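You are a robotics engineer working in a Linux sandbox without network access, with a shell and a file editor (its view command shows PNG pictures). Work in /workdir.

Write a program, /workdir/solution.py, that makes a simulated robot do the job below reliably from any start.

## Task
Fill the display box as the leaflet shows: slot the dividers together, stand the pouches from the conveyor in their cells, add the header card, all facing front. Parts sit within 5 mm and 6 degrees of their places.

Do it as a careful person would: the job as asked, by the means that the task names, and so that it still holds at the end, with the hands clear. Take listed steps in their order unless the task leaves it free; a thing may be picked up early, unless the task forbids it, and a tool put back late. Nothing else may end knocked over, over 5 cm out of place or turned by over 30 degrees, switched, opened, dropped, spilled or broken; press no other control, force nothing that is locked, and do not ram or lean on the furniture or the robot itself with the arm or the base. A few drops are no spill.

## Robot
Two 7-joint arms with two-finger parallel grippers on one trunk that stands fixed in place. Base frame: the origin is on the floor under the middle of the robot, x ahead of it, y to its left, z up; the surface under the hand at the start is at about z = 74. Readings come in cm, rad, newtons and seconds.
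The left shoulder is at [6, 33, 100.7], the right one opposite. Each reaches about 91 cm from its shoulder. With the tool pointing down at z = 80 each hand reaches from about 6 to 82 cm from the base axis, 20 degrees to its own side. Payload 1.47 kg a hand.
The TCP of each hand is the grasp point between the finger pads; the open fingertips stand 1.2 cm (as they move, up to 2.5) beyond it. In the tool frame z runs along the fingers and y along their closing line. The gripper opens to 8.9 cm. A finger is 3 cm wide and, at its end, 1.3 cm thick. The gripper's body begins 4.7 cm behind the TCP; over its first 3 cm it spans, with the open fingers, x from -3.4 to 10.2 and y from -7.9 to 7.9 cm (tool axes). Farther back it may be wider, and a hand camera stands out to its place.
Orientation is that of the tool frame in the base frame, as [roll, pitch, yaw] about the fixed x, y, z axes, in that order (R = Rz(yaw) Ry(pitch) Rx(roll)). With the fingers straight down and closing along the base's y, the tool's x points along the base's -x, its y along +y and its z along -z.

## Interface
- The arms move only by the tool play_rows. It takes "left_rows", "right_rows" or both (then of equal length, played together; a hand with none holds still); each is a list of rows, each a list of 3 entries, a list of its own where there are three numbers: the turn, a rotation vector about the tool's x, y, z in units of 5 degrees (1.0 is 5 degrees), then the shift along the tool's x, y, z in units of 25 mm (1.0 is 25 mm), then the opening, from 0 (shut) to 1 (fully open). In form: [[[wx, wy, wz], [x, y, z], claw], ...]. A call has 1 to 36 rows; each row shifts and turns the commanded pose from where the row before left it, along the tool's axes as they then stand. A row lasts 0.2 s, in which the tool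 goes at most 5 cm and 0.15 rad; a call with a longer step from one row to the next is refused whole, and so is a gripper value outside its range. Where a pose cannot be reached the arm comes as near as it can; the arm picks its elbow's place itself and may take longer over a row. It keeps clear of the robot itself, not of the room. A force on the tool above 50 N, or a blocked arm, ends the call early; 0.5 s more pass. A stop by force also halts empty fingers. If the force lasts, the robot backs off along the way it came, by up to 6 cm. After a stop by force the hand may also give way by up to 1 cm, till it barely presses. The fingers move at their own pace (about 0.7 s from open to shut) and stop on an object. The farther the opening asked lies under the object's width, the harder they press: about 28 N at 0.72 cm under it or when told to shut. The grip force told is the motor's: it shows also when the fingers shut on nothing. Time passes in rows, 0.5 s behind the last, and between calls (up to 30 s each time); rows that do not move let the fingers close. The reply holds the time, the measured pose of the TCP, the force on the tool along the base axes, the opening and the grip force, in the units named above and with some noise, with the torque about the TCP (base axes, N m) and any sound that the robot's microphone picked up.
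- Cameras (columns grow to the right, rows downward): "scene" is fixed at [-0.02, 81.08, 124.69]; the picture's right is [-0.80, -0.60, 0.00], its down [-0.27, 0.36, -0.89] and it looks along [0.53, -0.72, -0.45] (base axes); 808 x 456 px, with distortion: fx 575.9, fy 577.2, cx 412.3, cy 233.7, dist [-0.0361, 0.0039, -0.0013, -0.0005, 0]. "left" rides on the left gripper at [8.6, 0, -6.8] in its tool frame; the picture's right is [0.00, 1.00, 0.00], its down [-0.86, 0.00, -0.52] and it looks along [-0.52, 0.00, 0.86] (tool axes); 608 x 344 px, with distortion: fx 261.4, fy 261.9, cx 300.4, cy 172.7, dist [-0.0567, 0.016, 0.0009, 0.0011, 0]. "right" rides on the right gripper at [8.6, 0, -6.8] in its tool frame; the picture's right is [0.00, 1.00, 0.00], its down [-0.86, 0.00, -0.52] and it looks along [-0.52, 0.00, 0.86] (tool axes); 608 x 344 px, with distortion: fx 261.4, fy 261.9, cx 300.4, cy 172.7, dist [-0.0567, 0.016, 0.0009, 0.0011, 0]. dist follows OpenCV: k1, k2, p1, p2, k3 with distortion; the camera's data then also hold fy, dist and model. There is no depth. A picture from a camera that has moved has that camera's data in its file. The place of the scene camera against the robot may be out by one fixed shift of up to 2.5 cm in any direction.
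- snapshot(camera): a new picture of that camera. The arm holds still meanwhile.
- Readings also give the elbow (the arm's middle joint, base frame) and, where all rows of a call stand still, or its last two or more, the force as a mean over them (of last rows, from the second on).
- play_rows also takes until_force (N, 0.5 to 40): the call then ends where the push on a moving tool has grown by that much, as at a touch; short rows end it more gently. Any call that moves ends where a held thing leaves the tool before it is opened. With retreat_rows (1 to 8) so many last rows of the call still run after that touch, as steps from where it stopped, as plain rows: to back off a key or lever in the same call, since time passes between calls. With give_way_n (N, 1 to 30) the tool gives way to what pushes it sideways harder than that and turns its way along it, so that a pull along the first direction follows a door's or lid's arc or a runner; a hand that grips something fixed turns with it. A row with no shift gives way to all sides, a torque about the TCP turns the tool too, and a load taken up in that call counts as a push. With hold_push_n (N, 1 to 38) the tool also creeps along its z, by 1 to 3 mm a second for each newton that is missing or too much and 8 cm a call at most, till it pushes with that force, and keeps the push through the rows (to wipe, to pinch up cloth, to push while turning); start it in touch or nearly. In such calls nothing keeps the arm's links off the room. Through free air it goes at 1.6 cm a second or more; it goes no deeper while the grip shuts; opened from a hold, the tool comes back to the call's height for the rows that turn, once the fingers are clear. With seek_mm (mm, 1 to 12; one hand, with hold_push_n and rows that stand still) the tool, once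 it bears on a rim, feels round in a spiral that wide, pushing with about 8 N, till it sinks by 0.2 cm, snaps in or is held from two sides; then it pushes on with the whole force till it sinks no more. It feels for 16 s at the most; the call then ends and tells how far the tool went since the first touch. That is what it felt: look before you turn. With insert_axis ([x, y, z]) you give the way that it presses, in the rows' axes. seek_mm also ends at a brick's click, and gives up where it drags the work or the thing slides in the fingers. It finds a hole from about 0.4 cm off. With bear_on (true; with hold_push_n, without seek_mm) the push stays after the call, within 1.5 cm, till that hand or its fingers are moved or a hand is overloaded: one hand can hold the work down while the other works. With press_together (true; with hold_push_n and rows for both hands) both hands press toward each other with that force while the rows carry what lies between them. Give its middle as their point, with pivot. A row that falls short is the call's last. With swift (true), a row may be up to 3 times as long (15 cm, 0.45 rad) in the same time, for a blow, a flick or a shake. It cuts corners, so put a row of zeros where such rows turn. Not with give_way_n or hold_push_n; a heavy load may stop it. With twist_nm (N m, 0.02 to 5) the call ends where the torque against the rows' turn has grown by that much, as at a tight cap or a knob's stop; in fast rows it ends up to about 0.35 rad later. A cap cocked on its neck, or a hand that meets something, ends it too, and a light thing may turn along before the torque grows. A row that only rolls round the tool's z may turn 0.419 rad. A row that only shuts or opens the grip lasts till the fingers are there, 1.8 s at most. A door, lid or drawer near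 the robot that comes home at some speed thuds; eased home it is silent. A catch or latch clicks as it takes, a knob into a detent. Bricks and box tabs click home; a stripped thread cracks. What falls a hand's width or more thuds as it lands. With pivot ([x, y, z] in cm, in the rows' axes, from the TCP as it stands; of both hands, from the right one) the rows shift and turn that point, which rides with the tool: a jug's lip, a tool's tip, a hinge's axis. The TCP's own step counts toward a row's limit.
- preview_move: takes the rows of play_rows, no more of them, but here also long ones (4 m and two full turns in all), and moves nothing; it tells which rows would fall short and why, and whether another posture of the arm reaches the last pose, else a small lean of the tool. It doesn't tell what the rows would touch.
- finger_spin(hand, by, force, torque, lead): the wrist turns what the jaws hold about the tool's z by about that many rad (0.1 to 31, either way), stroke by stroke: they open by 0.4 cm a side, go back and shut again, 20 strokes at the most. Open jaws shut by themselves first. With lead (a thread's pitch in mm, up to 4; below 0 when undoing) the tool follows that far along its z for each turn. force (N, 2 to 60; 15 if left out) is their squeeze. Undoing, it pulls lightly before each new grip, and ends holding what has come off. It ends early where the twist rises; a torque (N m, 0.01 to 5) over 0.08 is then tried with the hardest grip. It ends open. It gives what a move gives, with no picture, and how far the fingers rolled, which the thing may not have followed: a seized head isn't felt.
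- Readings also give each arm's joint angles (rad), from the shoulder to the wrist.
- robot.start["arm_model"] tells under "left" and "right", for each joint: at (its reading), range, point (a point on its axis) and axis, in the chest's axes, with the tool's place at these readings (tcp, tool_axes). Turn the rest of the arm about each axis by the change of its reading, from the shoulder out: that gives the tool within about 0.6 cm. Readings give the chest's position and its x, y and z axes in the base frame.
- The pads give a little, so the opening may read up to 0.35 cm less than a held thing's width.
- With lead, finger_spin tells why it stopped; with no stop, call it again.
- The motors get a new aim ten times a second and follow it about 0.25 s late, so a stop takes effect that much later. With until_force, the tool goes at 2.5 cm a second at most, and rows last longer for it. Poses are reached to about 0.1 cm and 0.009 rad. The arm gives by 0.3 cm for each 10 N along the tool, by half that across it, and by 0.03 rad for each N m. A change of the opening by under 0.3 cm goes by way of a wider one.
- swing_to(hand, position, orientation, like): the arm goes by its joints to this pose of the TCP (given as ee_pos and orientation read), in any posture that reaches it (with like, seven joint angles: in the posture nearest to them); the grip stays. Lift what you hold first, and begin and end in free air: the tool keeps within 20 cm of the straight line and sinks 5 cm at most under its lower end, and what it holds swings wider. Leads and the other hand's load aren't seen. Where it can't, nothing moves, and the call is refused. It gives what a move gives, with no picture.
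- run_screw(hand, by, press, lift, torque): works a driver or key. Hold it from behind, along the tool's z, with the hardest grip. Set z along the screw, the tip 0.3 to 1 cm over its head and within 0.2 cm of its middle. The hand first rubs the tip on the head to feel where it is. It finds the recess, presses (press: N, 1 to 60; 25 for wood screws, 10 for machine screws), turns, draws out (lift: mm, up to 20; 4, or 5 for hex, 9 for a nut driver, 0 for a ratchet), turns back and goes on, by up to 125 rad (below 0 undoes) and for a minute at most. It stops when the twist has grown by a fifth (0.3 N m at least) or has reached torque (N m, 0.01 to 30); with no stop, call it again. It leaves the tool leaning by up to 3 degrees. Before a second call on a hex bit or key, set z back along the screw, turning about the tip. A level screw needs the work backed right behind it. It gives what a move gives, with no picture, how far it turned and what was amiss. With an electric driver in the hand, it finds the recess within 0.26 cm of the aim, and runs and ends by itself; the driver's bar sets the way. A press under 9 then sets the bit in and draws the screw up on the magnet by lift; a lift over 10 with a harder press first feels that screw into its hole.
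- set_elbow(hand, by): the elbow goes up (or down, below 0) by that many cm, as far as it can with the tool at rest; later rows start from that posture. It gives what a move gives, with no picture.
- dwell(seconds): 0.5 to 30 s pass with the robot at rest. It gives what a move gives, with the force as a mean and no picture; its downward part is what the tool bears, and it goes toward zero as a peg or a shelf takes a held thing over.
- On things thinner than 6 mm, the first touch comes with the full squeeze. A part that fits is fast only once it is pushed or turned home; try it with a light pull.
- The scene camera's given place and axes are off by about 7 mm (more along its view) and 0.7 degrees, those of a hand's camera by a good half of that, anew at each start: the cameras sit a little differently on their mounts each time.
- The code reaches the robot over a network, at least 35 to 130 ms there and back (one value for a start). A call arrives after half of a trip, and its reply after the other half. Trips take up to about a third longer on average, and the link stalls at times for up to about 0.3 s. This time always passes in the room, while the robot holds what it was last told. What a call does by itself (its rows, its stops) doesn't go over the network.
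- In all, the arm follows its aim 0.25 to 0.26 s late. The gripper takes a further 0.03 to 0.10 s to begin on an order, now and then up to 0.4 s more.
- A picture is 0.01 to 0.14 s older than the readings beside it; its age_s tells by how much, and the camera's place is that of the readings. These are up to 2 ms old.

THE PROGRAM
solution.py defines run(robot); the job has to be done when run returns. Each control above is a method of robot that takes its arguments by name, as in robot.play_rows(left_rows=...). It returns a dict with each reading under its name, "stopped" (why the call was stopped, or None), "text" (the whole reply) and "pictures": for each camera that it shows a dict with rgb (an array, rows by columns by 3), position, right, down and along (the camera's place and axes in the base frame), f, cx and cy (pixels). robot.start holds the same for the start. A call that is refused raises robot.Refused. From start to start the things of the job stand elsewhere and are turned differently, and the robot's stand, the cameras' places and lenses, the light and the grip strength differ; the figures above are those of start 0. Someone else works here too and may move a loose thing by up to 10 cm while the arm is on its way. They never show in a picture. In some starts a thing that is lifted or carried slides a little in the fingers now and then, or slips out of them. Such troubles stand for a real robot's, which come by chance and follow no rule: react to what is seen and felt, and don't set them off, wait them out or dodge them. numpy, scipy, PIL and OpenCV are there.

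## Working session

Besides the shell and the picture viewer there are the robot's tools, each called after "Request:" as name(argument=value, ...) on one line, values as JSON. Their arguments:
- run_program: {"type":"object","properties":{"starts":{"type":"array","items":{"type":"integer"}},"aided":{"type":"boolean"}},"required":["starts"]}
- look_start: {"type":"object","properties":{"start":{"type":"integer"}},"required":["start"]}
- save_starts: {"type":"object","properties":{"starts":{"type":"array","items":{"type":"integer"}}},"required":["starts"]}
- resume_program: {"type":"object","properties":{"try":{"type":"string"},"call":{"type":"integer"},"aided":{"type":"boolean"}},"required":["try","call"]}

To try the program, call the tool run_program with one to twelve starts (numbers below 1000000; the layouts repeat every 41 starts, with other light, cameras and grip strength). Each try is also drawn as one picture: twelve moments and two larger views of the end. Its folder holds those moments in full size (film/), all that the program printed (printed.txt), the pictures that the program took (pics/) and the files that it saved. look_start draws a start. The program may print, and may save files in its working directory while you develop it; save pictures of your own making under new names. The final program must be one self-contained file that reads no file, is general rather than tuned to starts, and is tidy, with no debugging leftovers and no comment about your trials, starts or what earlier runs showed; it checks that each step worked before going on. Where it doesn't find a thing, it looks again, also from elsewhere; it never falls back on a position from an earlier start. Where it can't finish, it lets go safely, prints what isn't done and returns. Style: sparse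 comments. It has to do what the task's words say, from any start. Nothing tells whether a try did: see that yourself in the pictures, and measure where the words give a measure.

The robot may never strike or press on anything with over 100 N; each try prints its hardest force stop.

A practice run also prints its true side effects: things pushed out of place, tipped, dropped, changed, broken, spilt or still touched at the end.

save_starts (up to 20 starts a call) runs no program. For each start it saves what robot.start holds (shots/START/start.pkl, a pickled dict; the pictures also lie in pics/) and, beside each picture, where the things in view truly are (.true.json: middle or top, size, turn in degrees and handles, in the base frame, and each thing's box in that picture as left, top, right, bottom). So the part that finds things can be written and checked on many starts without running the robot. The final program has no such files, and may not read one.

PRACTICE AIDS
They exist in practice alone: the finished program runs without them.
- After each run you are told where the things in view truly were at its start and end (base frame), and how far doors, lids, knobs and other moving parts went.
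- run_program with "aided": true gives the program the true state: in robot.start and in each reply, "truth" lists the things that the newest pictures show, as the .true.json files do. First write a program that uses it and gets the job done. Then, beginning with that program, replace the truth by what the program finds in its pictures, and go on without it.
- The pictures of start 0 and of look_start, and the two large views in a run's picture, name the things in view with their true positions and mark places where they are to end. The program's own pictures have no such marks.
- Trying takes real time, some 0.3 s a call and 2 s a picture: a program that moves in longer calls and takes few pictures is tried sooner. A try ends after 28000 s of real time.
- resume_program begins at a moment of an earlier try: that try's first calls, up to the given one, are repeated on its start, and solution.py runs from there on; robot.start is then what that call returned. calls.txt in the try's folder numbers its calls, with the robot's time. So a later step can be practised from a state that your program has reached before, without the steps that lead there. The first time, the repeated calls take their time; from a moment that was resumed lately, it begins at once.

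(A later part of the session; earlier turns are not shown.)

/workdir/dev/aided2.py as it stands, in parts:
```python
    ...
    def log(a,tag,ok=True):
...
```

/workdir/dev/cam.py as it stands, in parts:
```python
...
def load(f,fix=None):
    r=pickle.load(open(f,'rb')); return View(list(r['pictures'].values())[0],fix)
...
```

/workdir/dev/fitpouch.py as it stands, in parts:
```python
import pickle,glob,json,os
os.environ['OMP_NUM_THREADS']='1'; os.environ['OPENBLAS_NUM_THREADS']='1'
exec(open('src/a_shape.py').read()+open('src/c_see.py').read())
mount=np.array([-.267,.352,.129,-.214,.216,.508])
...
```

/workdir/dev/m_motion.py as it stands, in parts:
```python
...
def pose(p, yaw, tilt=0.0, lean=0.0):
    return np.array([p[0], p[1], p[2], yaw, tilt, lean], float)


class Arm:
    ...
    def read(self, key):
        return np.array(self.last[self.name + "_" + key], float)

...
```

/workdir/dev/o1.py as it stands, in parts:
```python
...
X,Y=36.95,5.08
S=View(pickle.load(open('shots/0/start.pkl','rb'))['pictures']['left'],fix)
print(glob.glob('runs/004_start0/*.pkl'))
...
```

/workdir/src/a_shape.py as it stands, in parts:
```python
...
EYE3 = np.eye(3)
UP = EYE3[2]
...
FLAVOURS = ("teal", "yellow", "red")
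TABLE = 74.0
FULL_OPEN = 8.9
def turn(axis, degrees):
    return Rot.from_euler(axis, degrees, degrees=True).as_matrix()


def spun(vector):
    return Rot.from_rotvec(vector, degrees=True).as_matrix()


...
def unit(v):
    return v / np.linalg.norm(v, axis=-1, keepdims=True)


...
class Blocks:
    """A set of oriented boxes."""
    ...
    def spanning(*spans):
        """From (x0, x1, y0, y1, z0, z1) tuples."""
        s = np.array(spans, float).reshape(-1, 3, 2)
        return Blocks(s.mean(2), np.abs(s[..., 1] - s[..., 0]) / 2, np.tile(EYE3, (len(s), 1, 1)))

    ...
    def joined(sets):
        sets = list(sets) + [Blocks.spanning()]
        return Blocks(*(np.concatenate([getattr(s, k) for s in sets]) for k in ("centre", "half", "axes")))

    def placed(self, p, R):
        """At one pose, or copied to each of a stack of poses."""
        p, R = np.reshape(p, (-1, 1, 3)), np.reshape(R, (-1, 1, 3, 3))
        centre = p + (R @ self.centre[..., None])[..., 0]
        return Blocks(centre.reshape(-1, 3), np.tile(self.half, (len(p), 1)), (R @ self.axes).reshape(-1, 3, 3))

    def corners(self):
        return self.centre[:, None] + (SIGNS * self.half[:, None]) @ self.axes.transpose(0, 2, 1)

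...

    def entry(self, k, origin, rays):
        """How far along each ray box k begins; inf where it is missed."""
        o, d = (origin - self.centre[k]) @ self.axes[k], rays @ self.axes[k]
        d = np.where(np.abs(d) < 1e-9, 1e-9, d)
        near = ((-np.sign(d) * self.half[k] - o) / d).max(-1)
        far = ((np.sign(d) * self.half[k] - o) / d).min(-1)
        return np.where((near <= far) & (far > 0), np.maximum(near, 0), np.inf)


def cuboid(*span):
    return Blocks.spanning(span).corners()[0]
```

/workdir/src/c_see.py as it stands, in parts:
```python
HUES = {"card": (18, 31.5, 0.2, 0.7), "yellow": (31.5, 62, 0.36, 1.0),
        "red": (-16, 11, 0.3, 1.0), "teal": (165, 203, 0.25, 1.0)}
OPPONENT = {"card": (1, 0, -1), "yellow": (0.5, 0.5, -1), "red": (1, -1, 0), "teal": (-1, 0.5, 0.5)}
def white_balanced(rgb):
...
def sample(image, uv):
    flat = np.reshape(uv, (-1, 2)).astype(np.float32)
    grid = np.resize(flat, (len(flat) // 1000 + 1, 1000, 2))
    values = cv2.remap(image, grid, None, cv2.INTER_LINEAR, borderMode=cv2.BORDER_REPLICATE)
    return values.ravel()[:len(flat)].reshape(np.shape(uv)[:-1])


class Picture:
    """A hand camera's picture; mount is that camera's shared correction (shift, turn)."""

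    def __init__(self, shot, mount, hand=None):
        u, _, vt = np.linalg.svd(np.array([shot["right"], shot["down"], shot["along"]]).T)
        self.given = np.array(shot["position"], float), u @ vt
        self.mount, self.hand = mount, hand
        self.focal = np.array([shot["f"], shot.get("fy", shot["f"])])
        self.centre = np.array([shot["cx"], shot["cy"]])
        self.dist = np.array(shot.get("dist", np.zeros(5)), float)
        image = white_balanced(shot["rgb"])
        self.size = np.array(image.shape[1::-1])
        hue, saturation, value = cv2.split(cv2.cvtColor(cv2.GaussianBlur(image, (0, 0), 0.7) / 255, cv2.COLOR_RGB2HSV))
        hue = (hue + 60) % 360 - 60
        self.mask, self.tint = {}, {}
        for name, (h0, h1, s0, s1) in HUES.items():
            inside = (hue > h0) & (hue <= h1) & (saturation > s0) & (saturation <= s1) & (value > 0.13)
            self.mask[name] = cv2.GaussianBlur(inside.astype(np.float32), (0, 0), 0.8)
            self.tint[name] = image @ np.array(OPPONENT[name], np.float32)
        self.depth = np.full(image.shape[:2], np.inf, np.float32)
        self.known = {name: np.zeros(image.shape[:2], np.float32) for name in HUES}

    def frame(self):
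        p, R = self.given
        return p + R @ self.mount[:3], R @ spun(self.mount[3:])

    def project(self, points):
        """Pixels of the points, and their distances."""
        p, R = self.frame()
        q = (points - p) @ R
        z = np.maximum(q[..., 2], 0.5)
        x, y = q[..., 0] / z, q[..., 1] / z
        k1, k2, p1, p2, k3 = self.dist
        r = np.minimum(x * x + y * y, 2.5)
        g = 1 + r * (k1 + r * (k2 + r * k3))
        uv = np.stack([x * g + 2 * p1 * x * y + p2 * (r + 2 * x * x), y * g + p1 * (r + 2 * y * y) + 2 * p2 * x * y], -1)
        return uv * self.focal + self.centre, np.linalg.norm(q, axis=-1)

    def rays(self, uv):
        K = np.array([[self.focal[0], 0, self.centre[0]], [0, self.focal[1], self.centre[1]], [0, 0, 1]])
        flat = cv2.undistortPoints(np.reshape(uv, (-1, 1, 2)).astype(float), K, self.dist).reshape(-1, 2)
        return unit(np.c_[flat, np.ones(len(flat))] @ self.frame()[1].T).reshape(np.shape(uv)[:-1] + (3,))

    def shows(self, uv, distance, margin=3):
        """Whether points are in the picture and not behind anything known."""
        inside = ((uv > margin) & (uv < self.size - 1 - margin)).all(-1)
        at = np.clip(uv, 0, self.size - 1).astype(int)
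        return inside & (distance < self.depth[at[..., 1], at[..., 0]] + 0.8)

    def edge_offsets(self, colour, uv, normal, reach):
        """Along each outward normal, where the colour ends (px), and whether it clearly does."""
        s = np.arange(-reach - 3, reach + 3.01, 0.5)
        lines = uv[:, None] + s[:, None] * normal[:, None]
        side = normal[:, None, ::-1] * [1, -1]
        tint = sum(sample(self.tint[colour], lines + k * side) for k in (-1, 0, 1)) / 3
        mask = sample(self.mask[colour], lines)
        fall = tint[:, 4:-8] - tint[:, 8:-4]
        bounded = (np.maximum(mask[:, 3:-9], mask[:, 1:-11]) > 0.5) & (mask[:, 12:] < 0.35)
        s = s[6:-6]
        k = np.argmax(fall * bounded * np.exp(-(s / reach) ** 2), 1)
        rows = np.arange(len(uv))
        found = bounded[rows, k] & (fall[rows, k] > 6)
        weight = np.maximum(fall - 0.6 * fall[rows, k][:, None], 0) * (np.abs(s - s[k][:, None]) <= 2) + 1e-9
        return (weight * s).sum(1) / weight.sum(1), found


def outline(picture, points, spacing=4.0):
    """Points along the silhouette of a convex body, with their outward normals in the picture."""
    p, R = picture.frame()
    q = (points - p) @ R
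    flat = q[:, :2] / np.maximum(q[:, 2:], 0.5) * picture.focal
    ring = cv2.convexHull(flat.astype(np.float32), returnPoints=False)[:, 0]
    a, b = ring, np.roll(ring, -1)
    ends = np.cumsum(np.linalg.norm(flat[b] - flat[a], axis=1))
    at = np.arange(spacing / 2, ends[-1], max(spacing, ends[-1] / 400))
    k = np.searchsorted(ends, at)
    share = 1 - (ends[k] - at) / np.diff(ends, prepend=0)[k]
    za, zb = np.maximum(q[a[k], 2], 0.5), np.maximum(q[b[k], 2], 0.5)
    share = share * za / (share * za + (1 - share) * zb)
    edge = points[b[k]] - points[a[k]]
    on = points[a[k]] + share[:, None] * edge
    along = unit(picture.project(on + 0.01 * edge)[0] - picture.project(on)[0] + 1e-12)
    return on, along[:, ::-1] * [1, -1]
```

View /tmp/m.png

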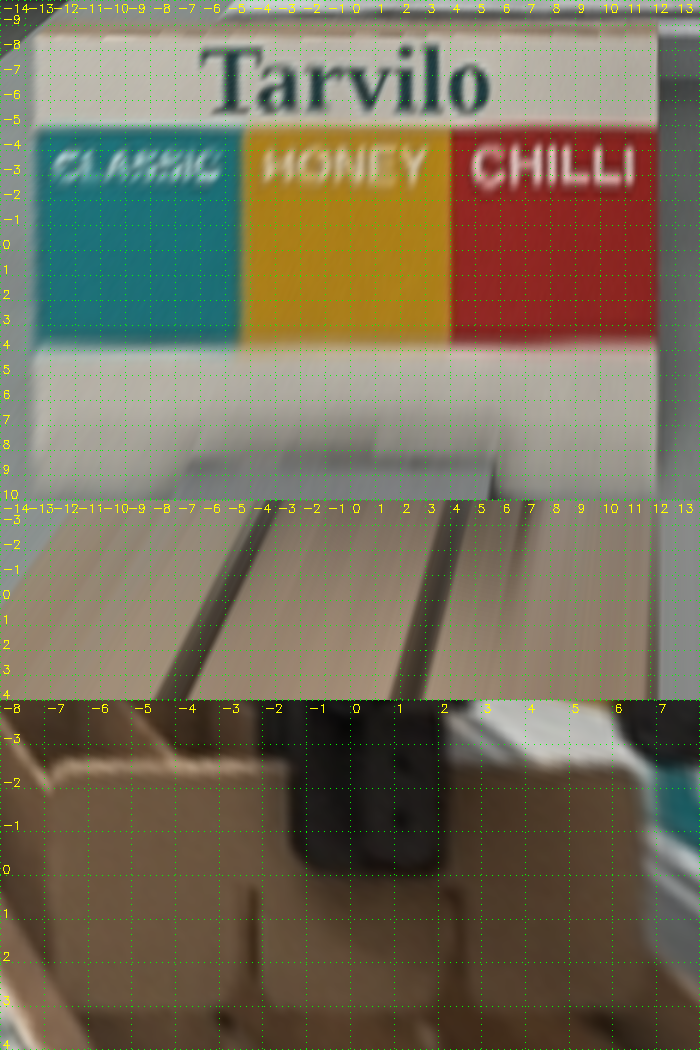

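```bash
cd /workdir && python3 - <<'E'
s=open('src/a_shape.py').read()
a=s.index('    def entry('); b=s.index('def cuboid')
s=s[:a]+'''    def hit(self, origin, rays, swell=0.15):
        """How far along each ray the first box begins; inf where all are missed."""
        o = np.einsum("...ki,kij->...kj", origin[..., None, :] - self.centre, self.axes)
        d = (rays @ np.hstack([*self.axes, np.zeros((3, 0))])).reshape(rays.shape[:-1] + (-1, 3)) + 1e-9
        middle, depth = -o / d, (self.half + swell) / np.abs(d)
        near, far = (middle - depth).max(-1), (middle + depth).min(-1)
        return np.where((near <= far) & (far > 0), np.maximum(near, 0), np.inf).min(-1, initial=np.inf)


'''+s[b:]
open('src/a_shape.py','w').write(s)
E
cat > src/b_things.py <<'E'
# Parts have their thickness along x (the front looks along -x), their width along y and their top along z.
# The box's frame stands on the table under the middle of its cells.
COLOURS = ("card",) + FLAVOURS
FLOOR, RIM, BACK_TOP, BACK_FACE = 0.35, 5.85, 7.4, 7.7
BELT_TOP, BELT_MIDDLE = 6.0, 18.0
ROW_PITCH, COLUMN_PITCH = 4.7, 7.9


class Thing:
    """A rigid thing: blocks bound it, patches are convex areas of one colour, marks sample its skin."""

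    def __init__(self, kind, blocks, colours=(), patches=(), marks=None, hull=None):
        self.kind, self.blocks, self.colours, self.patches = kind, blocks, colours, patches
        self.name = kind if kind != "pouch" else colours[0] + " pouch"
        self.hull = blocks.corners().reshape(-1, 3) if hull is None else hull
        self.half = np.abs(self.hull).max(0)
        if marks is not None:
            self.point, self.normal, self.area = marks[:, :3], marks[:, 3:6], marks[:, 6]
            self.colour, self.chance = marks[:, 7].astype(int), marks[:, 8]
        self.p, self.R = None, EYE3
        self.place, self.done = None, False

    def world(self, points):
        return points @ self.R.T + self.p

    def local(self, points):
        return (points - self.p) @ self.R

    def solid(self):
        return self.blocks.placed(self.p, self.R)


def flat_marks(span, normal, colour, step, chance=0.95):
    ends = np.reshape(span, (3, 2)).astype(float)
    size = ends[:, 1] - ends[:, 0]
    counts = np.maximum(np.round(size / step), 1).astype(int)
    points = ends[:, 0] + (np.array(list(np.ndindex(*counts))) + 0.5) / counts * size
    area = np.prod(size[size > 0]) / len(points)
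    return np.array([[*p, *normal, area, COLOURS.index(colour), chance] for p in points])


def make_box():
    blocks = Blocks.spanning(
        (-7.2, -6.9, -12.8, 12.8, 0, RIM), (BACK_FACE, 8, -12.8, 12.8, 0, BACK_TOP), (6.9, 7.2, -12.8, 12.8, 0, 5.2),
        (-7.2, 8, -12.8, -11.7, 0, RIM), (-7.2, 8, 11.7, 12.8, 0, RIM), (-7.2, 8, -12.8, 12.8, 0, FLOOR))
    patches = [("card", cuboid(-7.18, 7.98, -12.78, 12.78, 0, RIM), None),
               ("card", cuboid(BACK_FACE, 7.98, -12.78, 12.78, 0, BACK_TOP), None)]
    marks = [flat_marks((-7.2, 8, -12.8, 12.8, RIM, RIM), UP, "card", 2.2)]
    marks += [flat_marks((-7.2, 8, y, y, 0, RIM), (0, np.sign(y), 0), "card", 3) for y in (-12.8, 12.8)]
    marks += [flat_marks((-7.2, -7.2, y - 4.2, y + 4.2, 0, RIM), (-1, 0, 0), c, 3, 0.4)
              for y, c in zip((8.5, 0, -8.5), FLAVOURS)]
    return Thing("box", blocks, COLOURS, patches, np.vstack(marks))


def make_divider(kind):
    half, slot, side = (12.35, COLUMN_PITCH / 2, 1) if kind == "long divider" else (6.75, ROW_PITCH / 2, -1)
    span = (-0.15, 0.15, -half, half, -2.75, 2.75)
    marks = [flat_marks((x, x) + span[2:], (np.sign(x), 0, 0), "card", half / 9) for x in span[:2]]
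    marks += [flat_marks(span[:4] + (z, z), (0, 0, np.sign(z)), "card", 2, 0.7) for z in span[4:]]
    marks += [[[x, y, side * z, np.sign(x), 0, 0, 0.4, 0, 0.1]] for x in span[:2] for y in (-slot, slot) for z in (1.6, 2.4)]
    return Thing(kind, Blocks.spanning(span), ("card",), [("card", cuboid(*span), None)], np.vstack(marks))


def make_header():
    span, front = (-0.15, 0.15, -12.3, 12.3, -9, 9), np.array([-1.0, 0, 0])
    bands = [(c, (-0.15, -0.15, y - 4.1, y + 4.1, -4.2, 4.9)) for y, c in zip((8.2, 0, -8.2), FLAVOURS)]
    patches = [(c, cuboid(*s), front) for c, s in bands] + [("card", cuboid(*span), -front)]
    marks = [flat_marks(s, front, c, 1.6, 0.9) for c, s in bands]
    marks.append(flat_marks((0.15, 0.15) + span[2:], -front, "card", 2.5))
    return Thing("header card", Blocks.spanning(span), COLOURS, patches, np.vstack(marks))


def pouch_skin(side, across, z):
    """A point of the front (side -1) or back (1); across runs from -1 to 1."""
    bulge = np.interp(z, [-5.5, -3.5, -2, -0.5, 1, 2.5, 3.7, 5.5], [1.7, 1.72, 1.6, 1.35, 1.02, 0.6, 0.25, 0.03])
    return np.array([side * bulge * (1 - across ** 2) ** 0.8, across * min(3.27 + 0.054 * z, 3.5), z])


def make_pouch(flavour):
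    body = np.array([pouch_skin(s, a, z) for s in (-1, 1) for a in np.sin(np.linspace(-1, 1, 13) * np.pi / 2)
                     for z in (-5.5, -3.5, -2, -0.5, 1, 2.5, 4.25)])
    marks = []
    for side, a, z in itertools.product((-1, 1), np.linspace(-6 / 7, 6 / 7, 7), np.linspace(-4.95, 4.95, 10)):
        p = pouch_skin(side, a, z)
        n = side * np.cross(pouch_skin(side, a + 0.14, z) - pouch_skin(side, a - 0.14, z),
                            pouch_skin(side, a, z + 0.55) - pouch_skin(side, a, z - 0.55))
        if side < 0:
            blank = np.hypot(p[1] / 1.7, (z + 0.5) / 1.45) < 1
            chance = 0.65 if abs(p[1]) < 2.3 and (1.2 < z < 3.6 or -4.2 < z < -2.2) else 0.92
        else:
            blank, chance = abs(p[1]) < 2.45 and -4 < z < 3.4, 0.92
        marks.append([*p, *unit(n), np.linalg.norm(n), COLOURS.index(flavour), 0.04 if blank or z > 4.25 else chance])
    marks += [[*pouch_skin(s, a, -5.5) * [0.5, 1, 1], 0, 0, -1, 2.3, COLOURS.index(flavour), 0.6]
              for s in (-1, 1) for a in (-0.55, 0, 0.55)]
    blocks = Blocks.spanning((-1.7, 1.7, -2, 2, -5.5, 0), (-1.1, 1.1, -3.3, 3.3, -5.5, 2.5), (-0.45, 0.45, -3.5, 3.5, 2.5, 5.5))
    hull = np.vstack([body, cuboid(0, 0, -3.5, 3.5, 5.5, 5.5)])
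    return Thing("pouch", blocks, (flavour,), [(flavour, body, None)], np.array(marks), hull)


def make_fixtures():
    """What is bolted down round the box, in the box's frame."""
    stops = [(x - 2.4, x + 2.4, y - 2.4, y + 2.4, 0, 1.2) for x in (-6.4, 7.2) for y in (-12, 12)]
    bench = Blocks.spanning((-60, 90, -150, 150, -5, 0), (12.3, 23.7, -64, 54, 0, BELT_TOP),
                            (-7.2, 7.2, 24, 37, 0, 2.4), (-4.8, 4.8, -33, -21, 0, 2.4), *stops)
    sheet = Blocks.spanning((-1.5, 3, -23, 23, -17, 17)).placed([40.4, -5, 22.3], turn("y", 35))
    stand = Blocks.spanning((28.5, 50, -28, 18, 0, 10))
    return [Thing("bench", bench), Thing("leaflet", Blocks.joined([sheet, stand]), COLOURS)]


def finger_tip(opening):
    """How far the fingertips stand beyond the TCP."""
    return 2.5 - 1.3 * (opening / FULL_OPEN) ** 2.5


def hand_blocks(opening):
    y, tip = opening / 2, finger_tip(opening)
    wide = max(5.1, y + 3.45)
    fingers = [span for s in (-1, 1) for span in ((-1.5, 1.5, s * y, s * (y + 1.3), tip - 4.2, tip),
                                                  (-1.9, 1.9, s * y, s * (y + 2.8), -4.7, tip - 3.8))]
    return Blocks.spanning(*fingers, (-3.4, 3.4, -wide, wide, -8, -4.7), (-5.6, 5.6, -5.1, 5.1, -30, -8),
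                           (3.4, 10.6, -2.6, 2.6, -11, -4.9))
E
python3 - <<'E'
s=open('/workdir/src/c_see.py').read()
a=s.index('class Picture'); b=s.index('def outline')
s=s[:a]+'''class Picture:
    """A hand camera's picture. mount is that camera's shared correction (shift, turn); hands are blocks in view."""

    def __init__(self, shot, mount, hands):
        u, _, vt = np.linalg.svd(np.array([shot["right"], shot["down"], shot["along"]]).T)
        self.given = np.array(shot["position"], float), u @ vt
        self.mount, self.hands = mount, hands
        self.focal = np.array([shot["f"], shot.get("fy", shot["f"])])
        self.centre = np.array([shot["cx"], shot["cy"]])
        self.dist = np.array(shot.get("dist", np.zeros(5)), float)
        image = white_balanced(shot["rgb"])
        self.size = np.array(image.shape[1::-1])
        hue, saturation, value = cv2.split(cv2.cvtColor(cv2.GaussianBlur(image, (0, 0), 0.7) / 255, cv2.COLOR_RGB2HSV))
        hue = (hue + 60) % 360 - 60
        masks = [(hue > h0) & (hue <= h1) & (saturation > s0) & (saturation <= s1) & (value > 0.13)
                 for h0, h1, s0, s1 in map(HUES.get, COLOURS)]
        self.mask = np.array([cv2.GaussianBlur(m.astype(np.float32), (0, 0), 0.8) for m in masks])
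        self.image = image

    def frame(self):
        p, R = self.given
        return p + R @ self.mount[:3], R @ spun(self.mount[3:])

    def project(self, points):
        p, R = self.frame()
        q = (points - p) @ R
        z = np.maximum(q[..., 2], 0.5)
        x, y = q[..., 0] / z, q[..., 1] / z
        k1, k2, p1, p2, k3 = self.dist
        r = np.minimum(x * x + y * y, 2.5)
        g = 1 + r * (k1 + r * (k2 + r * k3))
        uv = np.stack([x * g + 2 * p1 * x * y + p2 * (r + 2 * x * x), y * g + p1 * (r + 2 * y * y) + 2 * p2 * x * y], -1)
        return uv * self.focal + self.centre

    def rays(self, uv):
        K = np.array([[self.focal[0], 0, self.centre[0]], [0, self.focal[1], self.centre[1]], [0, 0, 1]])
        flat = cv2.undistortPoints(np.reshape(uv, (-1, 1, 2)).astype(float), K, self.dist).reshape(-1, 2)
        return unit(np.c_[flat, np.ones(len(flat))] @ self.frame()[1].T).reshape(np.shape(uv)[:-1] + (3,))

    def holds(self, uv, margin):
        return ((uv > margin) & (uv < self.size - 1 - margin)).all(-1)

    def edge_offsets(self, colour, uv, normal, reach):
        """Along each outward normal, where the colour ends (px), and whether it clearly does."""
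        s = np.arange(-reach - 3, reach + 3.01, 0.5)
        lines = uv[:, None] + s[:, None] * normal[:, None]
        side = normal[:, None, ::-1] * [1, -1]
        tint = self.image @ np.array(OPPONENT[colour], np.float32)
        tint = sum(sample(tint, lines + k * side) for k in (-1, 0, 1)) / 3
        mask = sample(self.mask[COLOURS.index(colour)], lines)
        fall = tint[:, 4:-8] - tint[:, 8:-4]
        bounded = (np.maximum(mask[:, 3:-9], mask[:, 1:-11]) > 0.5) & (mask[:, 12:] < 0.35)
        s = s[6:-6]
        k = np.argmax(fall * bounded * np.exp(-(s / reach) ** 2), 1)
        rows = np.arange(len(uv))
        found = bounded[rows, k] & (fall[rows, k] > 6)
        weight = np.maximum(fall - 0.6 * fall[rows, k][:, None], 0) * (np.abs(s - s[k][:, None]) <= 2) + 1e-9
        return (weight * s).sum(1) / weight.sum(1), found


'''+s[b:]
s=s.replace("picture.project(on + 0.01 * edge)[0] - picture.project(on)[0]","picture.project(on + 0.01 * edge) - picture.project(on)")
s+='''

def edge_matches(thing, picture, others, reach):
    """The thing's outline points that should show, each with the edge found near it: points, normals, pixels, found."""
    eye = picture.frame()[0]
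    screens = Blocks.joined([picture.hands] + [t.solid() for t in others])
    parts = [(np.zeros((0, 3)), np.zeros((0, 2)), np.zeros((0, 2)), np.zeros(0, bool))]
    for colour, points, facing in thing.patches:
        if facing is not None and unit(thing.local(eye)) @ facing < 0.08:
            continue
        on, normal = outline(picture, thing.world(points))
        uv = picture.project(on)
        keep = picture.holds(uv, 5)
        if not keep.any():
            continue
        on, normal, uv = on[keep], normal[keep], uv[keep]
        distance = np.linalg.norm(on - eye, axis=1)
        keep = (screens.hit(eye, picture.rays(np.array([uv - 2 * normal, uv + 2 * normal]))) > distance - 0.9).all(0)
        if thing.kind == "box":
            local = thing.local(on)
            keep &= ~((local[:, 0] < -7) & (local[:, 2] < RIM - 0.3))
            keep &= np.isinf(thing.solid().hit(eye, picture.rays(uv + 3 * normal), 0))
        offset, found = picture.edge_offsets(colour, uv, normal, reach)
        parts.append((thing.local(on)[keep], normal[keep], (uv + offset[:, None] * normal)[keep], found[keep]))
    return [np.concatenate(column) for column in zip(*parts)]


def refine(thing, pictures, others, slack, mounts=(), reaches=(9, 5, 3, 2.5), pivot=None):
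    """Fits the pose, and these camera mounts, to the edges in the pictures.

    slack: how far the pose may be off along and about the thing's own axes. Gives the share of edges that agree.
    """
    p0, R0 = thing.p.copy(), thing.R.copy()
    pivot = np.zeros(3) if pivot is None else pivot
    sigma = np.concatenate([slack, [0.3]] + [[0.4] * 3 + [0.5] * 3] * len(mounts))
    x = np.concatenate([np.zeros(7), *mounts])
    for reach in reaches:
        matches = [edge_matches(thing, picture, others, reach) for picture in pictures]
        for _ in range(3):
            H, g, agree = np.diag(sigma ** -2.0), x / sigma ** 2, []
            for picture, (local, normal, target, found) in zip(pictures, matches):
                points = thing.world(local)
                uv = picture.project(points)
                slope = ((picture.project(points[:, None] + 0.01 * EYE3) - uv[:, None]) * normal[:, None]).sum(2) / 0.01
                J = np.zeros((len(uv), len(x)))
                J[:, :3], J[:, 6] = slope @ R0, 1
                J[:, 3:6] = np.radians(np.cross(points - thing.world(pivot), slope) @ R0)
                eye, axes = picture.frame()
                for k, mount in enumerate(mounts):
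                    if mount is picture.mount:
                        J[:, 7 + 6 * k:13 + 6 * k] = -np.c_[slope @ axes, np.radians(np.cross(points - eye, slope) @ axes)]
                miss = ((uv - target) * normal).sum(1) + x[6]
                weight = found / (1 + (miss / (reach / 3.5)) ** 2)
                H, g = H + J.T @ (weight[:, None] * J), g + J.T @ (weight * miss)
                agree += list(found & (np.abs(miss) < 1.5))
            x = x - np.linalg.solve(H, g)
            thing.R = R0 @ spun(x[3:6])
            thing.p = p0 + R0 @ (x[:3] + pivot) - thing.R @ pivot
            for k, mount in enumerate(mounts):
                mount[:] = x[7 + 6 * k:13 + 6 * k]
    thing.doubt = np.sqrt(np.diag(np.linalg.inv(H))[:6])
    return np.sum(agree) / max(len(agree), 30)


class Evidence:
    """Pictures with what is already accounted for in them, to weigh guesses at one thing's pose."""

    STEP, STRAY = 4, 0.06

    def __init__(self, thing, pictures, others):
        self.thing, self.views = thing, []
        for picture in pictures:
            eye = picture.frame()[0]
            rays = picture.rays(np.mgrid[:picture.size[0]:self.STEP, :picture.size[1]:self.STEP].T + (self.STEP - 1) / 2)
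            depth = picture.hands.hit(eye, rays)
            fresh = picture.mask.copy()
            for other in others:
                begins = other.solid().hit(eye, rays)
                depth = np.minimum(depth, begins)
                if other.colours and np.isfinite(begins).any():
                    covered = cv2.dilate(np.isfinite(begins).astype(np.uint8), np.ones((2, 2), np.uint8))
                    covered = cv2.resize(covered, tuple(picture.size.tolist()), interpolation=cv2.INTER_NEAREST)
                    fresh[[COLOURS.index(c) for c in other.colours]] *= 1 - covered
            self.views.append((picture, depth, fresh))

    def tally(self, p, R):
        """Per guess and mark: pixels that should show, those of them in the right colour, and those not yet explained."""
        t = self.thing
        points, normals = p[:, None] + t.point @ R.transpose(0, 2, 1), t.normal @ R.transpose(0, 2, 1)
        due, right, new = np.zeros((3,) + points.shape[:2])
        for picture, depth, fresh in self.views:
            away = picture.frame()[0] - points
            distance = np.sqrt((away * away).sum(2))
            uv = picture.project(points)
            u, v = np.clip(uv + 0.5, 0, picture.size - 1).astype(int).transpose(2, 0, 1)
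            shown = picture.holds(uv, 1) & (distance < depth[v // self.STEP, u // self.STEP] + 0.9)
            pixels = shown * t.area * np.maximum((away * normals).sum(2), 0) * picture.focal.prod() / distance ** 3
            due, right, new = due + pixels, right + pixels * picture.mask[t.colour, v, u], new + pixels * fresh[t.colour, v, u]
        return due, right, new

    def score(self, p, R):
        """Log likelihood of each guess against the thing's not being in view."""
        chance, out = self.thing.chance, []
        for i in range(0, len(p), 500):
            due, right, new = self.tally(p[i:i + 500], R[i:i + 500])
            out.append(new @ np.log(chance / self.STRAY) + (due - right) @ np.log((1 - chance) / (1 - self.STRAY)))
        return np.concatenate(out + [[]])

    def match(self):
        """At the thing's present pose: how many coloured pixels should show, and the share that does."""
        due, right, _ = self.tally(self.thing.p[None], self.thing.R[None])
        coloured = self.thing.chance > 0.8
        return due[0, coloured].sum(), right[0, coloured].sum() / (due[0, coloured].sum() + 1e-9)

    def guesses(self, R, levels, rng):
        """For each attitude, a position that rests on its level and puts a mark on an unexplained pixel."""
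        t, out = self.thing, []
        spots = [(view[0], c, np.argwhere(view[2][c] > 0.9)[:, ::-1]) for view in self.views for c in np.unique(t.colour)]
        spots = [s for s in spots if len(s[2]) > 20]
        for i, (picture, c, pixels) in enumerate(spots):
            k = np.arange(i, len(R), len(spots))
            mark = t.point[rng.choice(np.flatnonzero((t.colour == c) & (t.chance > 0.3)), len(k))]
            arm = (R[k] @ mark[..., None])[..., 0]
            height = levels[k] - (R[k, 2] @ t.hull.T).min(1) + arm[:, 2]
            eye, rays = picture.frame()[0], picture.rays(pixels[rng.integers(len(pixels), size=len(k))])
            out.append((eye + rays * ((height - eye[2]) / np.minimum(rays[:, 2], -0.01))[:, None] - arm, R[k]))
        return [np.concatenate(column) for column in zip((np.zeros((0, 3)), R[:0]), *out)]

    def climb(self, p, R, freedom, rng, rounds=14, tries=30):
        """Improves each guess by random steps that shrink. freedom scales the steps along and about the base axes."""
        rows = np.arange(len(p))
        for size in np.geomspace(1, 0.1, rounds):
            steps = rng.normal(size=(len(p), tries, 6)) * freedom * size * rng.uniform(0.2, 1, (len(p), tries, 1))
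            steps[:, 0] = 0
            ps, Rs = p[:, None] + steps[..., :3], spun(steps[..., 3:].reshape(-1, 3)).reshape(-1, tries, 3, 3) @ R[:, None]
            scores = self.score(ps.reshape(-1, 3), Rs.reshape(-1, 3, 3)).reshape(-1, tries)
            best = scores.argmax(1)
            p, R = ps[rows, best], Rs[rows, best]
        return p, R, scores[rows, best]

    def search(self, R, levels, within, freedom, rng, keep=8):
        """The best few poses as (score, p, R), best first."""
        p, R = self.guesses(R, levels, rng)
        inside = within(p)
        p, R = p[inside], R[inside]
        scores, picks = self.score(p, R), []
        while len(picks) < keep and scores.max(initial=-np.inf) > -np.inf:
            k = scores.argmax()
            picks.append(k)
            scores[(np.linalg.norm(p - p[k], axis=1) < 2.5) & ((R * R[k]).sum((1, 2)) > 2.5)] = -np.inf
        if not picks:
            return []
        p, R, scores = self.climb(p[picks], R[picks], freedom, rng)
        return [(scores[k], p[k], R[k]) for k in np.argsort(-scores) if within(p[k:k + 1])[0]]
'''
open('/workdir/src/c_see.py','w').write(s)
E
cat > dev/lib.py <<'E'
import os
os.environ['OMP_NUM_THREADS']='1'; os.environ['OPENBLAS_NUM_THREADS']='1'
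import pickle,glob,json,time,sys
exec(''.join(open(f).read()+'\n\n' for f in sorted(glob.glob('/workdir/src/[a-z]_*.py'))))
np.set_printoptions(precision=2,suppress=True,linewidth=170)
def tool_of(shot):
    A=np.array([shot['right'],shot['down'],shot['along']]).T
    C=np.array([[0,1,0],[-.857,0,-.515],[-.515,0,.857]]).T
    R=A@C.T; return np.array(shot['position'])-R@[8.6,0,-6.8],R
def pic_of(shot,mount,opening=8.9):
    p=Picture(shot,mount,hand_blocks(opening).placed(*tool_of(shot))); p.rgb=shot['rgb']; return p
def load_pic(f,mount,opening=8.9): return pic_of(list(pickle.load(open(f,'rb'))['pictures'].values())[0],mount,opening)
def truth_at(s):
    th={}
    for c in ['scene','left','right']:
        for t in json.load(open(f'/workdir/shots/{s}/pics/000_{c}.true.json'))['things']: th[(t['name'],tuple(t['centre']))]=t
    return list(th.values())
def yaw_of(R): return np.degrees(np.arctan2(R[1,0],R[0,0]))
def draw(pic,things,others=(),scale=2):
    im=cv2.resize(np.clip(pic.image[:,:,::-1],0,255).astype(np.uint8),None,fx=scale,fy=scale,interpolation=cv2.INTER_CUBIC)
    for t in things:
        if t.p is None: continue
        l,n,tg,f=edge_matches(t,pic,[o for o in others if o is not t and o.p is not None],2.5)
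        for u,ok in zip(pic.project(t.world(l)),f): cv2.circle(im,tuple(((u+.5)*scale).astype(int).tolist()),1,(0,255,0) if ok else (255,0,255),-1)
    return im
E
cat > dev/t1.py <<'E'
exec(open('/workdir/dev/lib.py').read())
rng=np.random.default_rng(0)
for s in range(41):
    d=pickle.load(open(f'shots/{s}/start.pkl','rb')); t0=time.time()
    P=[pic_of(d['pictures'][c],np.zeros(6)) for c in('left','right')]
    box=make_box(); E=Evidence(box,P,[])
    n=3000; R=turn('z',rng.uniform(-40,40,n))
    r=E.search(R,np.full(n,TABLE),lambda p:(abs(p[:,0]-45)<30)&(abs(p[:,1])<45),np.array([1.5,1.5,0,0,0,8]),rng)
    sc,box.p,box.R=r[0]; m=E.match(); c=box.p.copy(),yaw_of(box.R)
    q=refine(box,P,[],np.array([2,2,.02,.01,.01,5]))
    b=np.array([t for t in truth_at(s) if t['name']=='display box'][0]['centre'])-[.4,0,3.7]
    print(s,int(sc),int(m[0]),round(m[1],2),(c[0]-b)[:2],round(c[1],1),(box.p-b)[:2],round(yaw_of(box.R),1),round(q,2),round(time.time()-t0,1))
E
python3 dev/t1.py
```

```text
0 0 0 0.0 [-4.36 -1.04] 11.0 [-4.36 -1.04] 11.0 0.0 1.0
1 0 0 0.0 [-3.99 -7.34] 15.5 [-3.99 -7.34] 15.5 0.0 0.8
2 0 0 0.0 [ 4.77 16.65] -10.5 [ 4.77 16.65] -10.5 0.0 0.8
3 0 0 0.0 [ 2.88 -3.11] -2.7 [ 2.88 -3.11] -2.7 0.0 0.8
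4 0 0 0.0 [ 4.94 10.02] -16.5 [ 4.94 10.02] -16.5 0.0 0.7
5 0 0 0.0 [-8.82 11.01] 20.8 [-8.82 11.01] 20.8 0.0 0.9
6 0 0 0.0 [-9.97  4.2 ] -14.5 [-9.97  4.2 ] -14.5 0.0 0.7
7 0 0 0.0 [-2.16 -3.17] 14.3 [-2.16 -3.17] 14.3 0.0 1.0
8 0 0 0.0 [-13.53  -0.41] -34.6 [-13.53  -0.41] -34.6 0.0 0.6
9 0 0 0.0 [14.11  2.05] -19.5 [14.11  2.05] -19.5 0.0 0.8
10 0 0 0.0 [ -6.22 -26.57] -28.1 [ -6.22 -26.57] -28.1 0.0 0.7
11 0 0 0.0 [ 2.73 27.32] 17.0 [ 2.73 27.32] 17.0 0.0 0.7
12 0 0 0.0 [-1.9  9. ] 4.4 [-1.9  9. ] 4.4 0.0 1.0
13 0 0 0.0 [-5.38  1.55] -28.6 [-5.38  1.55] -28.6 0.0 0.7
14 0 0 0.0 [-7.7 -1. ] 9.1 [-7.7 -1. ] 9.1 0.0 0.8
15 0 0 0.0 [-1.64 -4.36] -30.2 [-1.64 -4.36] -30.2 0.0 0.7
16 0 0 0.0 [-0.  -8.4] -36.4 [-0.  -8.4] -36.4 0.0 0.9
17 0 0 0.0 [3.32 8.19] 0.2 [3.32 8.19] 0.2 0.0 0.9
18 0 0 0.0 [-0.56 18.45] 19.3 [-0.56 18.45] 19.3 0.0 0.6
19 0 0 0.0 [ 1.75 11.59] 25.6 [ 1.75 11.59] 25.6 0.0 0.7
20 0 0 0.0 [1.29 0.09] 3.6 [1.29 0.09] 3.6 0.0 0.9
21 0 0 0.0 [11.35  2.11] 37.4 [11.35  2.11] 37.4 0.0 0.8
22 0 0 0.0 [ -2.72 -12.41] -14.2 [ -2.72 -12.41] -14.2 0.0 0.7
23 0 0 0.0 [-1.68 38.26] -30.0 [-1.68 38.26] -30.0 0.0 0.7
24 0 0 0.0 [-0.97 13.22] 4.7 [-0.97 13.22] 4.7 0.0 0.9
25 0 0 0.0 [-13.1    8.54] 29.8 [-13.1    8.54] 29.8 0.0 0.8
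26 0 0 0.0 [ -4.36 -11.84] 0.7 [ -4.36 -11.84] 0.7 0.0 0.7
27 0 0 0.0 [-3.09 -3.77] 9.7 [-3.09 -3.77] 9.7 0.0 0.8
28 0 0 0.0 [  3.04 -11.81] 26.2 [  3.04 -11.81] 26.2 0.0 0.8
29 0 0 0.0 [ 3.08 -3.25] -32.7 [ 3.08 -3.25] -32.7 0.0 0.8
30 0 0 0.0 [-2.47 45.67] 7.8 [-2.47 45.67] 7.8 0.0 0.6
31 0 0 0.0 [-4.18 23.19] -6.0 [-4.18 23.19] -6.0 0.0 0.7
32 0 0 0.0 [  8.12 -12.76] -35.3 [  8.12 -12.76] -35.3 0.0 0.6
33 0 0 0.0 [ 6.03 10.93] 8.8 [ 6.03 10.93] 8.8 0.0 0.9
34 0 0 0.0 [-1.97  5.93] 8.6 [-1.97  5.93] 8.6 0.0 0.9
35 0 0 0.0 [-15.78  13.28] -26.7 [-15.78  13.28] -26.7 0.0 0.8
36 0 0 0.0 [  3.53 -17.5 ] -13.1 [  3.53 -17.5 ] -13.1 0.0 0.8
37 0 0 0.0 [ 3.56 19.84] 19.2 [ 3.56 19.84] 19.2 0.0 0.6
38 0 0 0.0 [ -8.26 -10.93] -5.9 [ -8.26 -10.93] -5.9 0.0 0.8
39 0 0 0.0 [-0.85 11.76] -16.4 [-0.85 11.76] -16.4 0.0 0.9
40 0 0 0.0 [  3.68 -28.97] 26.2 [  3.68 -28.97] 26.2 0.0 0.9
```

```bash
cd /workdir && python3 - <<'E'
s=open('src/b_things.py').read()
a=s.index('def hand_blocks')
s=s[:a]+'''def finger_blocks(opening):
    y, tip = opening / 2, finger_tip(opening)
    return Blocks.spanning(*[span for s in (-1, 1) for span in ((-1.5, 1.5, s * y, s * (y + 1.3), tip - 4.2, tip),
                                                                (-1.9, 1.9, s * y, s * (y + 2.8), -4.7, tip - 3.8))])


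def hand_blocks(opening):
    wide = max(5.1, opening / 2 + 3.45)
    body = Blocks.spanning((-3.4, 3.4, -wide, wide, -8, -4.7), (-5.6, 5.6, -5.1, 5.1, -30, -8), (3.4, 10.6, -2.6, 2.6, -11, -4.9))
    return Blocks.joined([finger_blocks(opening), body])
'''
open('src/b_things.py','w').write(s)
E
sed -i 's/hand_blocks(opening).placed(\*tool_of/finger_blocks(opening).placed(*tool_of/' dev/lib.py; python3 dev/t1.py
```

```text
0 83364 31025 0.99 [-0.92 -0.16] -1.4 [-0.42 -0.  ] 0.5 0.5 1.0
1 85462 31575 0.99 [1.45 0.36] 1.0 [0.1 0.6] -0.1 0.91 0.7
2 85156 31131 0.99 [-0.39  0.41] -1.4 [-0.15 -0.17] 0.0 0.77 0.9
3 60044 21324 1.0 [-0.24 -0.2 ] 0.7 [0.14 0.17] 0.2 0.74 0.8
4 66855 23482 1.0 [-0.66  0.42] -0.2 [-0.38  0.  ] -0.1 0.63 0.7
5 80356 29449 0.99 [-0.73  0.12] -0.3 [0.06 0.3 ] 0.2 0.69 0.9
6 67821 23856 1.0 [-0.97  0.22] 0.2 [-0.38 -0.02] 0.4 0.78 0.8
7 72424 27384 0.98 [-0.38 -1.21] -0.1 [-0.4  -0.83] -0.2 0.8 0.9
8 71118 25306 1.0 [-0.27 -0.22] 0.4 [-0.19 -0.34] 0.2 0.78 0.8
9 94520 34455 1.0 [-0.88  0.32] -1.1 [-0.18  0.27] -0.7 0.97 0.9
10 70606 25016 0.99 [-0.78 -0.9 ] 0.5 [-0.09  0.14] -0.1 0.62 0.8
11 54439 19243 0.99 [-0.41  0.93] -0.2 [0.18 0.06] -0.4 0.84 0.6
12 77386 28162 1.0 [-0.27  0.01] -0.6 [0.49 0.05] -0.7 0.71 0.8
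13 39860 14163 1.0 [-0.59 -0.12] -0.3 [ 0.08 -0.14] -0.4 0.93 0.7
14 71811 25537 0.99 [-0.52  0.05] 0.5 [ 0.15 -0.01] -0.1 0.69 0.8
15 71903 25555 1.0 [-0.48  0.02] 1.8 [-0.07  0.11] -1.3 0.5 0.7
16 84394 30974 0.99 [-0.15 -0.48] 1.6 [-0.03 -0.52] 0.0 0.67 0.9
17 79961 29302 0.99 [-0.73  0.07] -0.1 [0.15 0.29] 0.1 0.5 0.8
18 50344 17567 1.0 [-0.31  0.54] -0.5 [-0.31  0.46] 0.1 0.79 0.8
19 66247 23632 1.0 [-0.1  -0.06] 0.6 [ 0.7  -0.16] 0.4 0.79 0.8
20 70933 25720 1.0 [-0.39 -0.15] -0.7 [-0.34 -0.2 ] 1.0 0.66 0.9
21 61683 22155 0.99 [-0.51 -0.25] 0.6 [-0.63 -0.2 ] -0.1 0.64 0.7
22 82899 30283 0.99 [-0.55  0.07] -0.1 [-0.28  0.12] -0.4 0.84 0.8
23 76185 27441 1.0 [-0.27 -0.33] -0.3 [0.28 0.18] -0.0 0.8 0.8
24 82541 30286 0.99 [1.29 0.17] 1.0 [ 0.15 -0.07] -0.3 0.81 1.0
25 85945 31470 0.99 [1.16 0.57] 1.0 [-0.08 -0.49] 0.3 0.82 1.0
26 65232 23714 0.98 [-0.45 -0.58] -0.2 [ 0.11 -0.67] 0.2 0.4 0.6
27 90867 32991 1.0 [-0.79 -0.39] -0.2 [ 0.05 -0.89] 0.6 0.74 0.8
28 71280 25163 1.0 [-0.6   0.19] 1.6 [-0.18  0.12] 0.3 0.72 0.6
29 76508 27500 0.99 [-0.54 -0.66] 1.4 [ 0.   -0.02] 0.2 0.96 0.9
30 35062 12453 0.99 [-0.49 -0.95] 0.8 [0.37 0.29] 0.3 0.95 0.7
31 33140 11907 1.0 [-0.72  0.28] -1.7 [-0.56  0.11] -0.2 0.87 0.8
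32 76577 27162 1.0 [-0.67  0.74] 0.5 [-0.23  0.38] -0.3 0.65 0.8
33 66647 24459 0.99 [-0.1   0.23] -0.3 [0.11 0.3 ] 0.0 0.56 0.9
34 88876 33184 0.99 [-0.2   0.26] 0.9 [-0.63  0.27] -0.1 0.6 1.0
35 36057 12764 1.0 [-1.02  0.27] -0.1 [-0.1   0.54] 0.6 0.78 0.7
36 70176 24886 1.0 [-0.47  0.05] 0.2 [0.36 0.12] 0.5 0.95 0.8
37 64682 22294 1.0 [-0.47 -0.14] -0.3 [-0.02 -0.23] 0.0 0.94 0.9
38 83889 30395 1.0 [-0.99  0.83] -0.5 [-0.04  0.31] -0.5 0.45 0.8
39 93332 35099 0.98 [ 0.68 -0.47] -0.0 [-0.5  -0.25] 0.2 0.69 0.7
40 76720 28113 0.99 [-1.11  0.83] -0.4 [-0.48  0.27] -0.2 0.8 0.9
```

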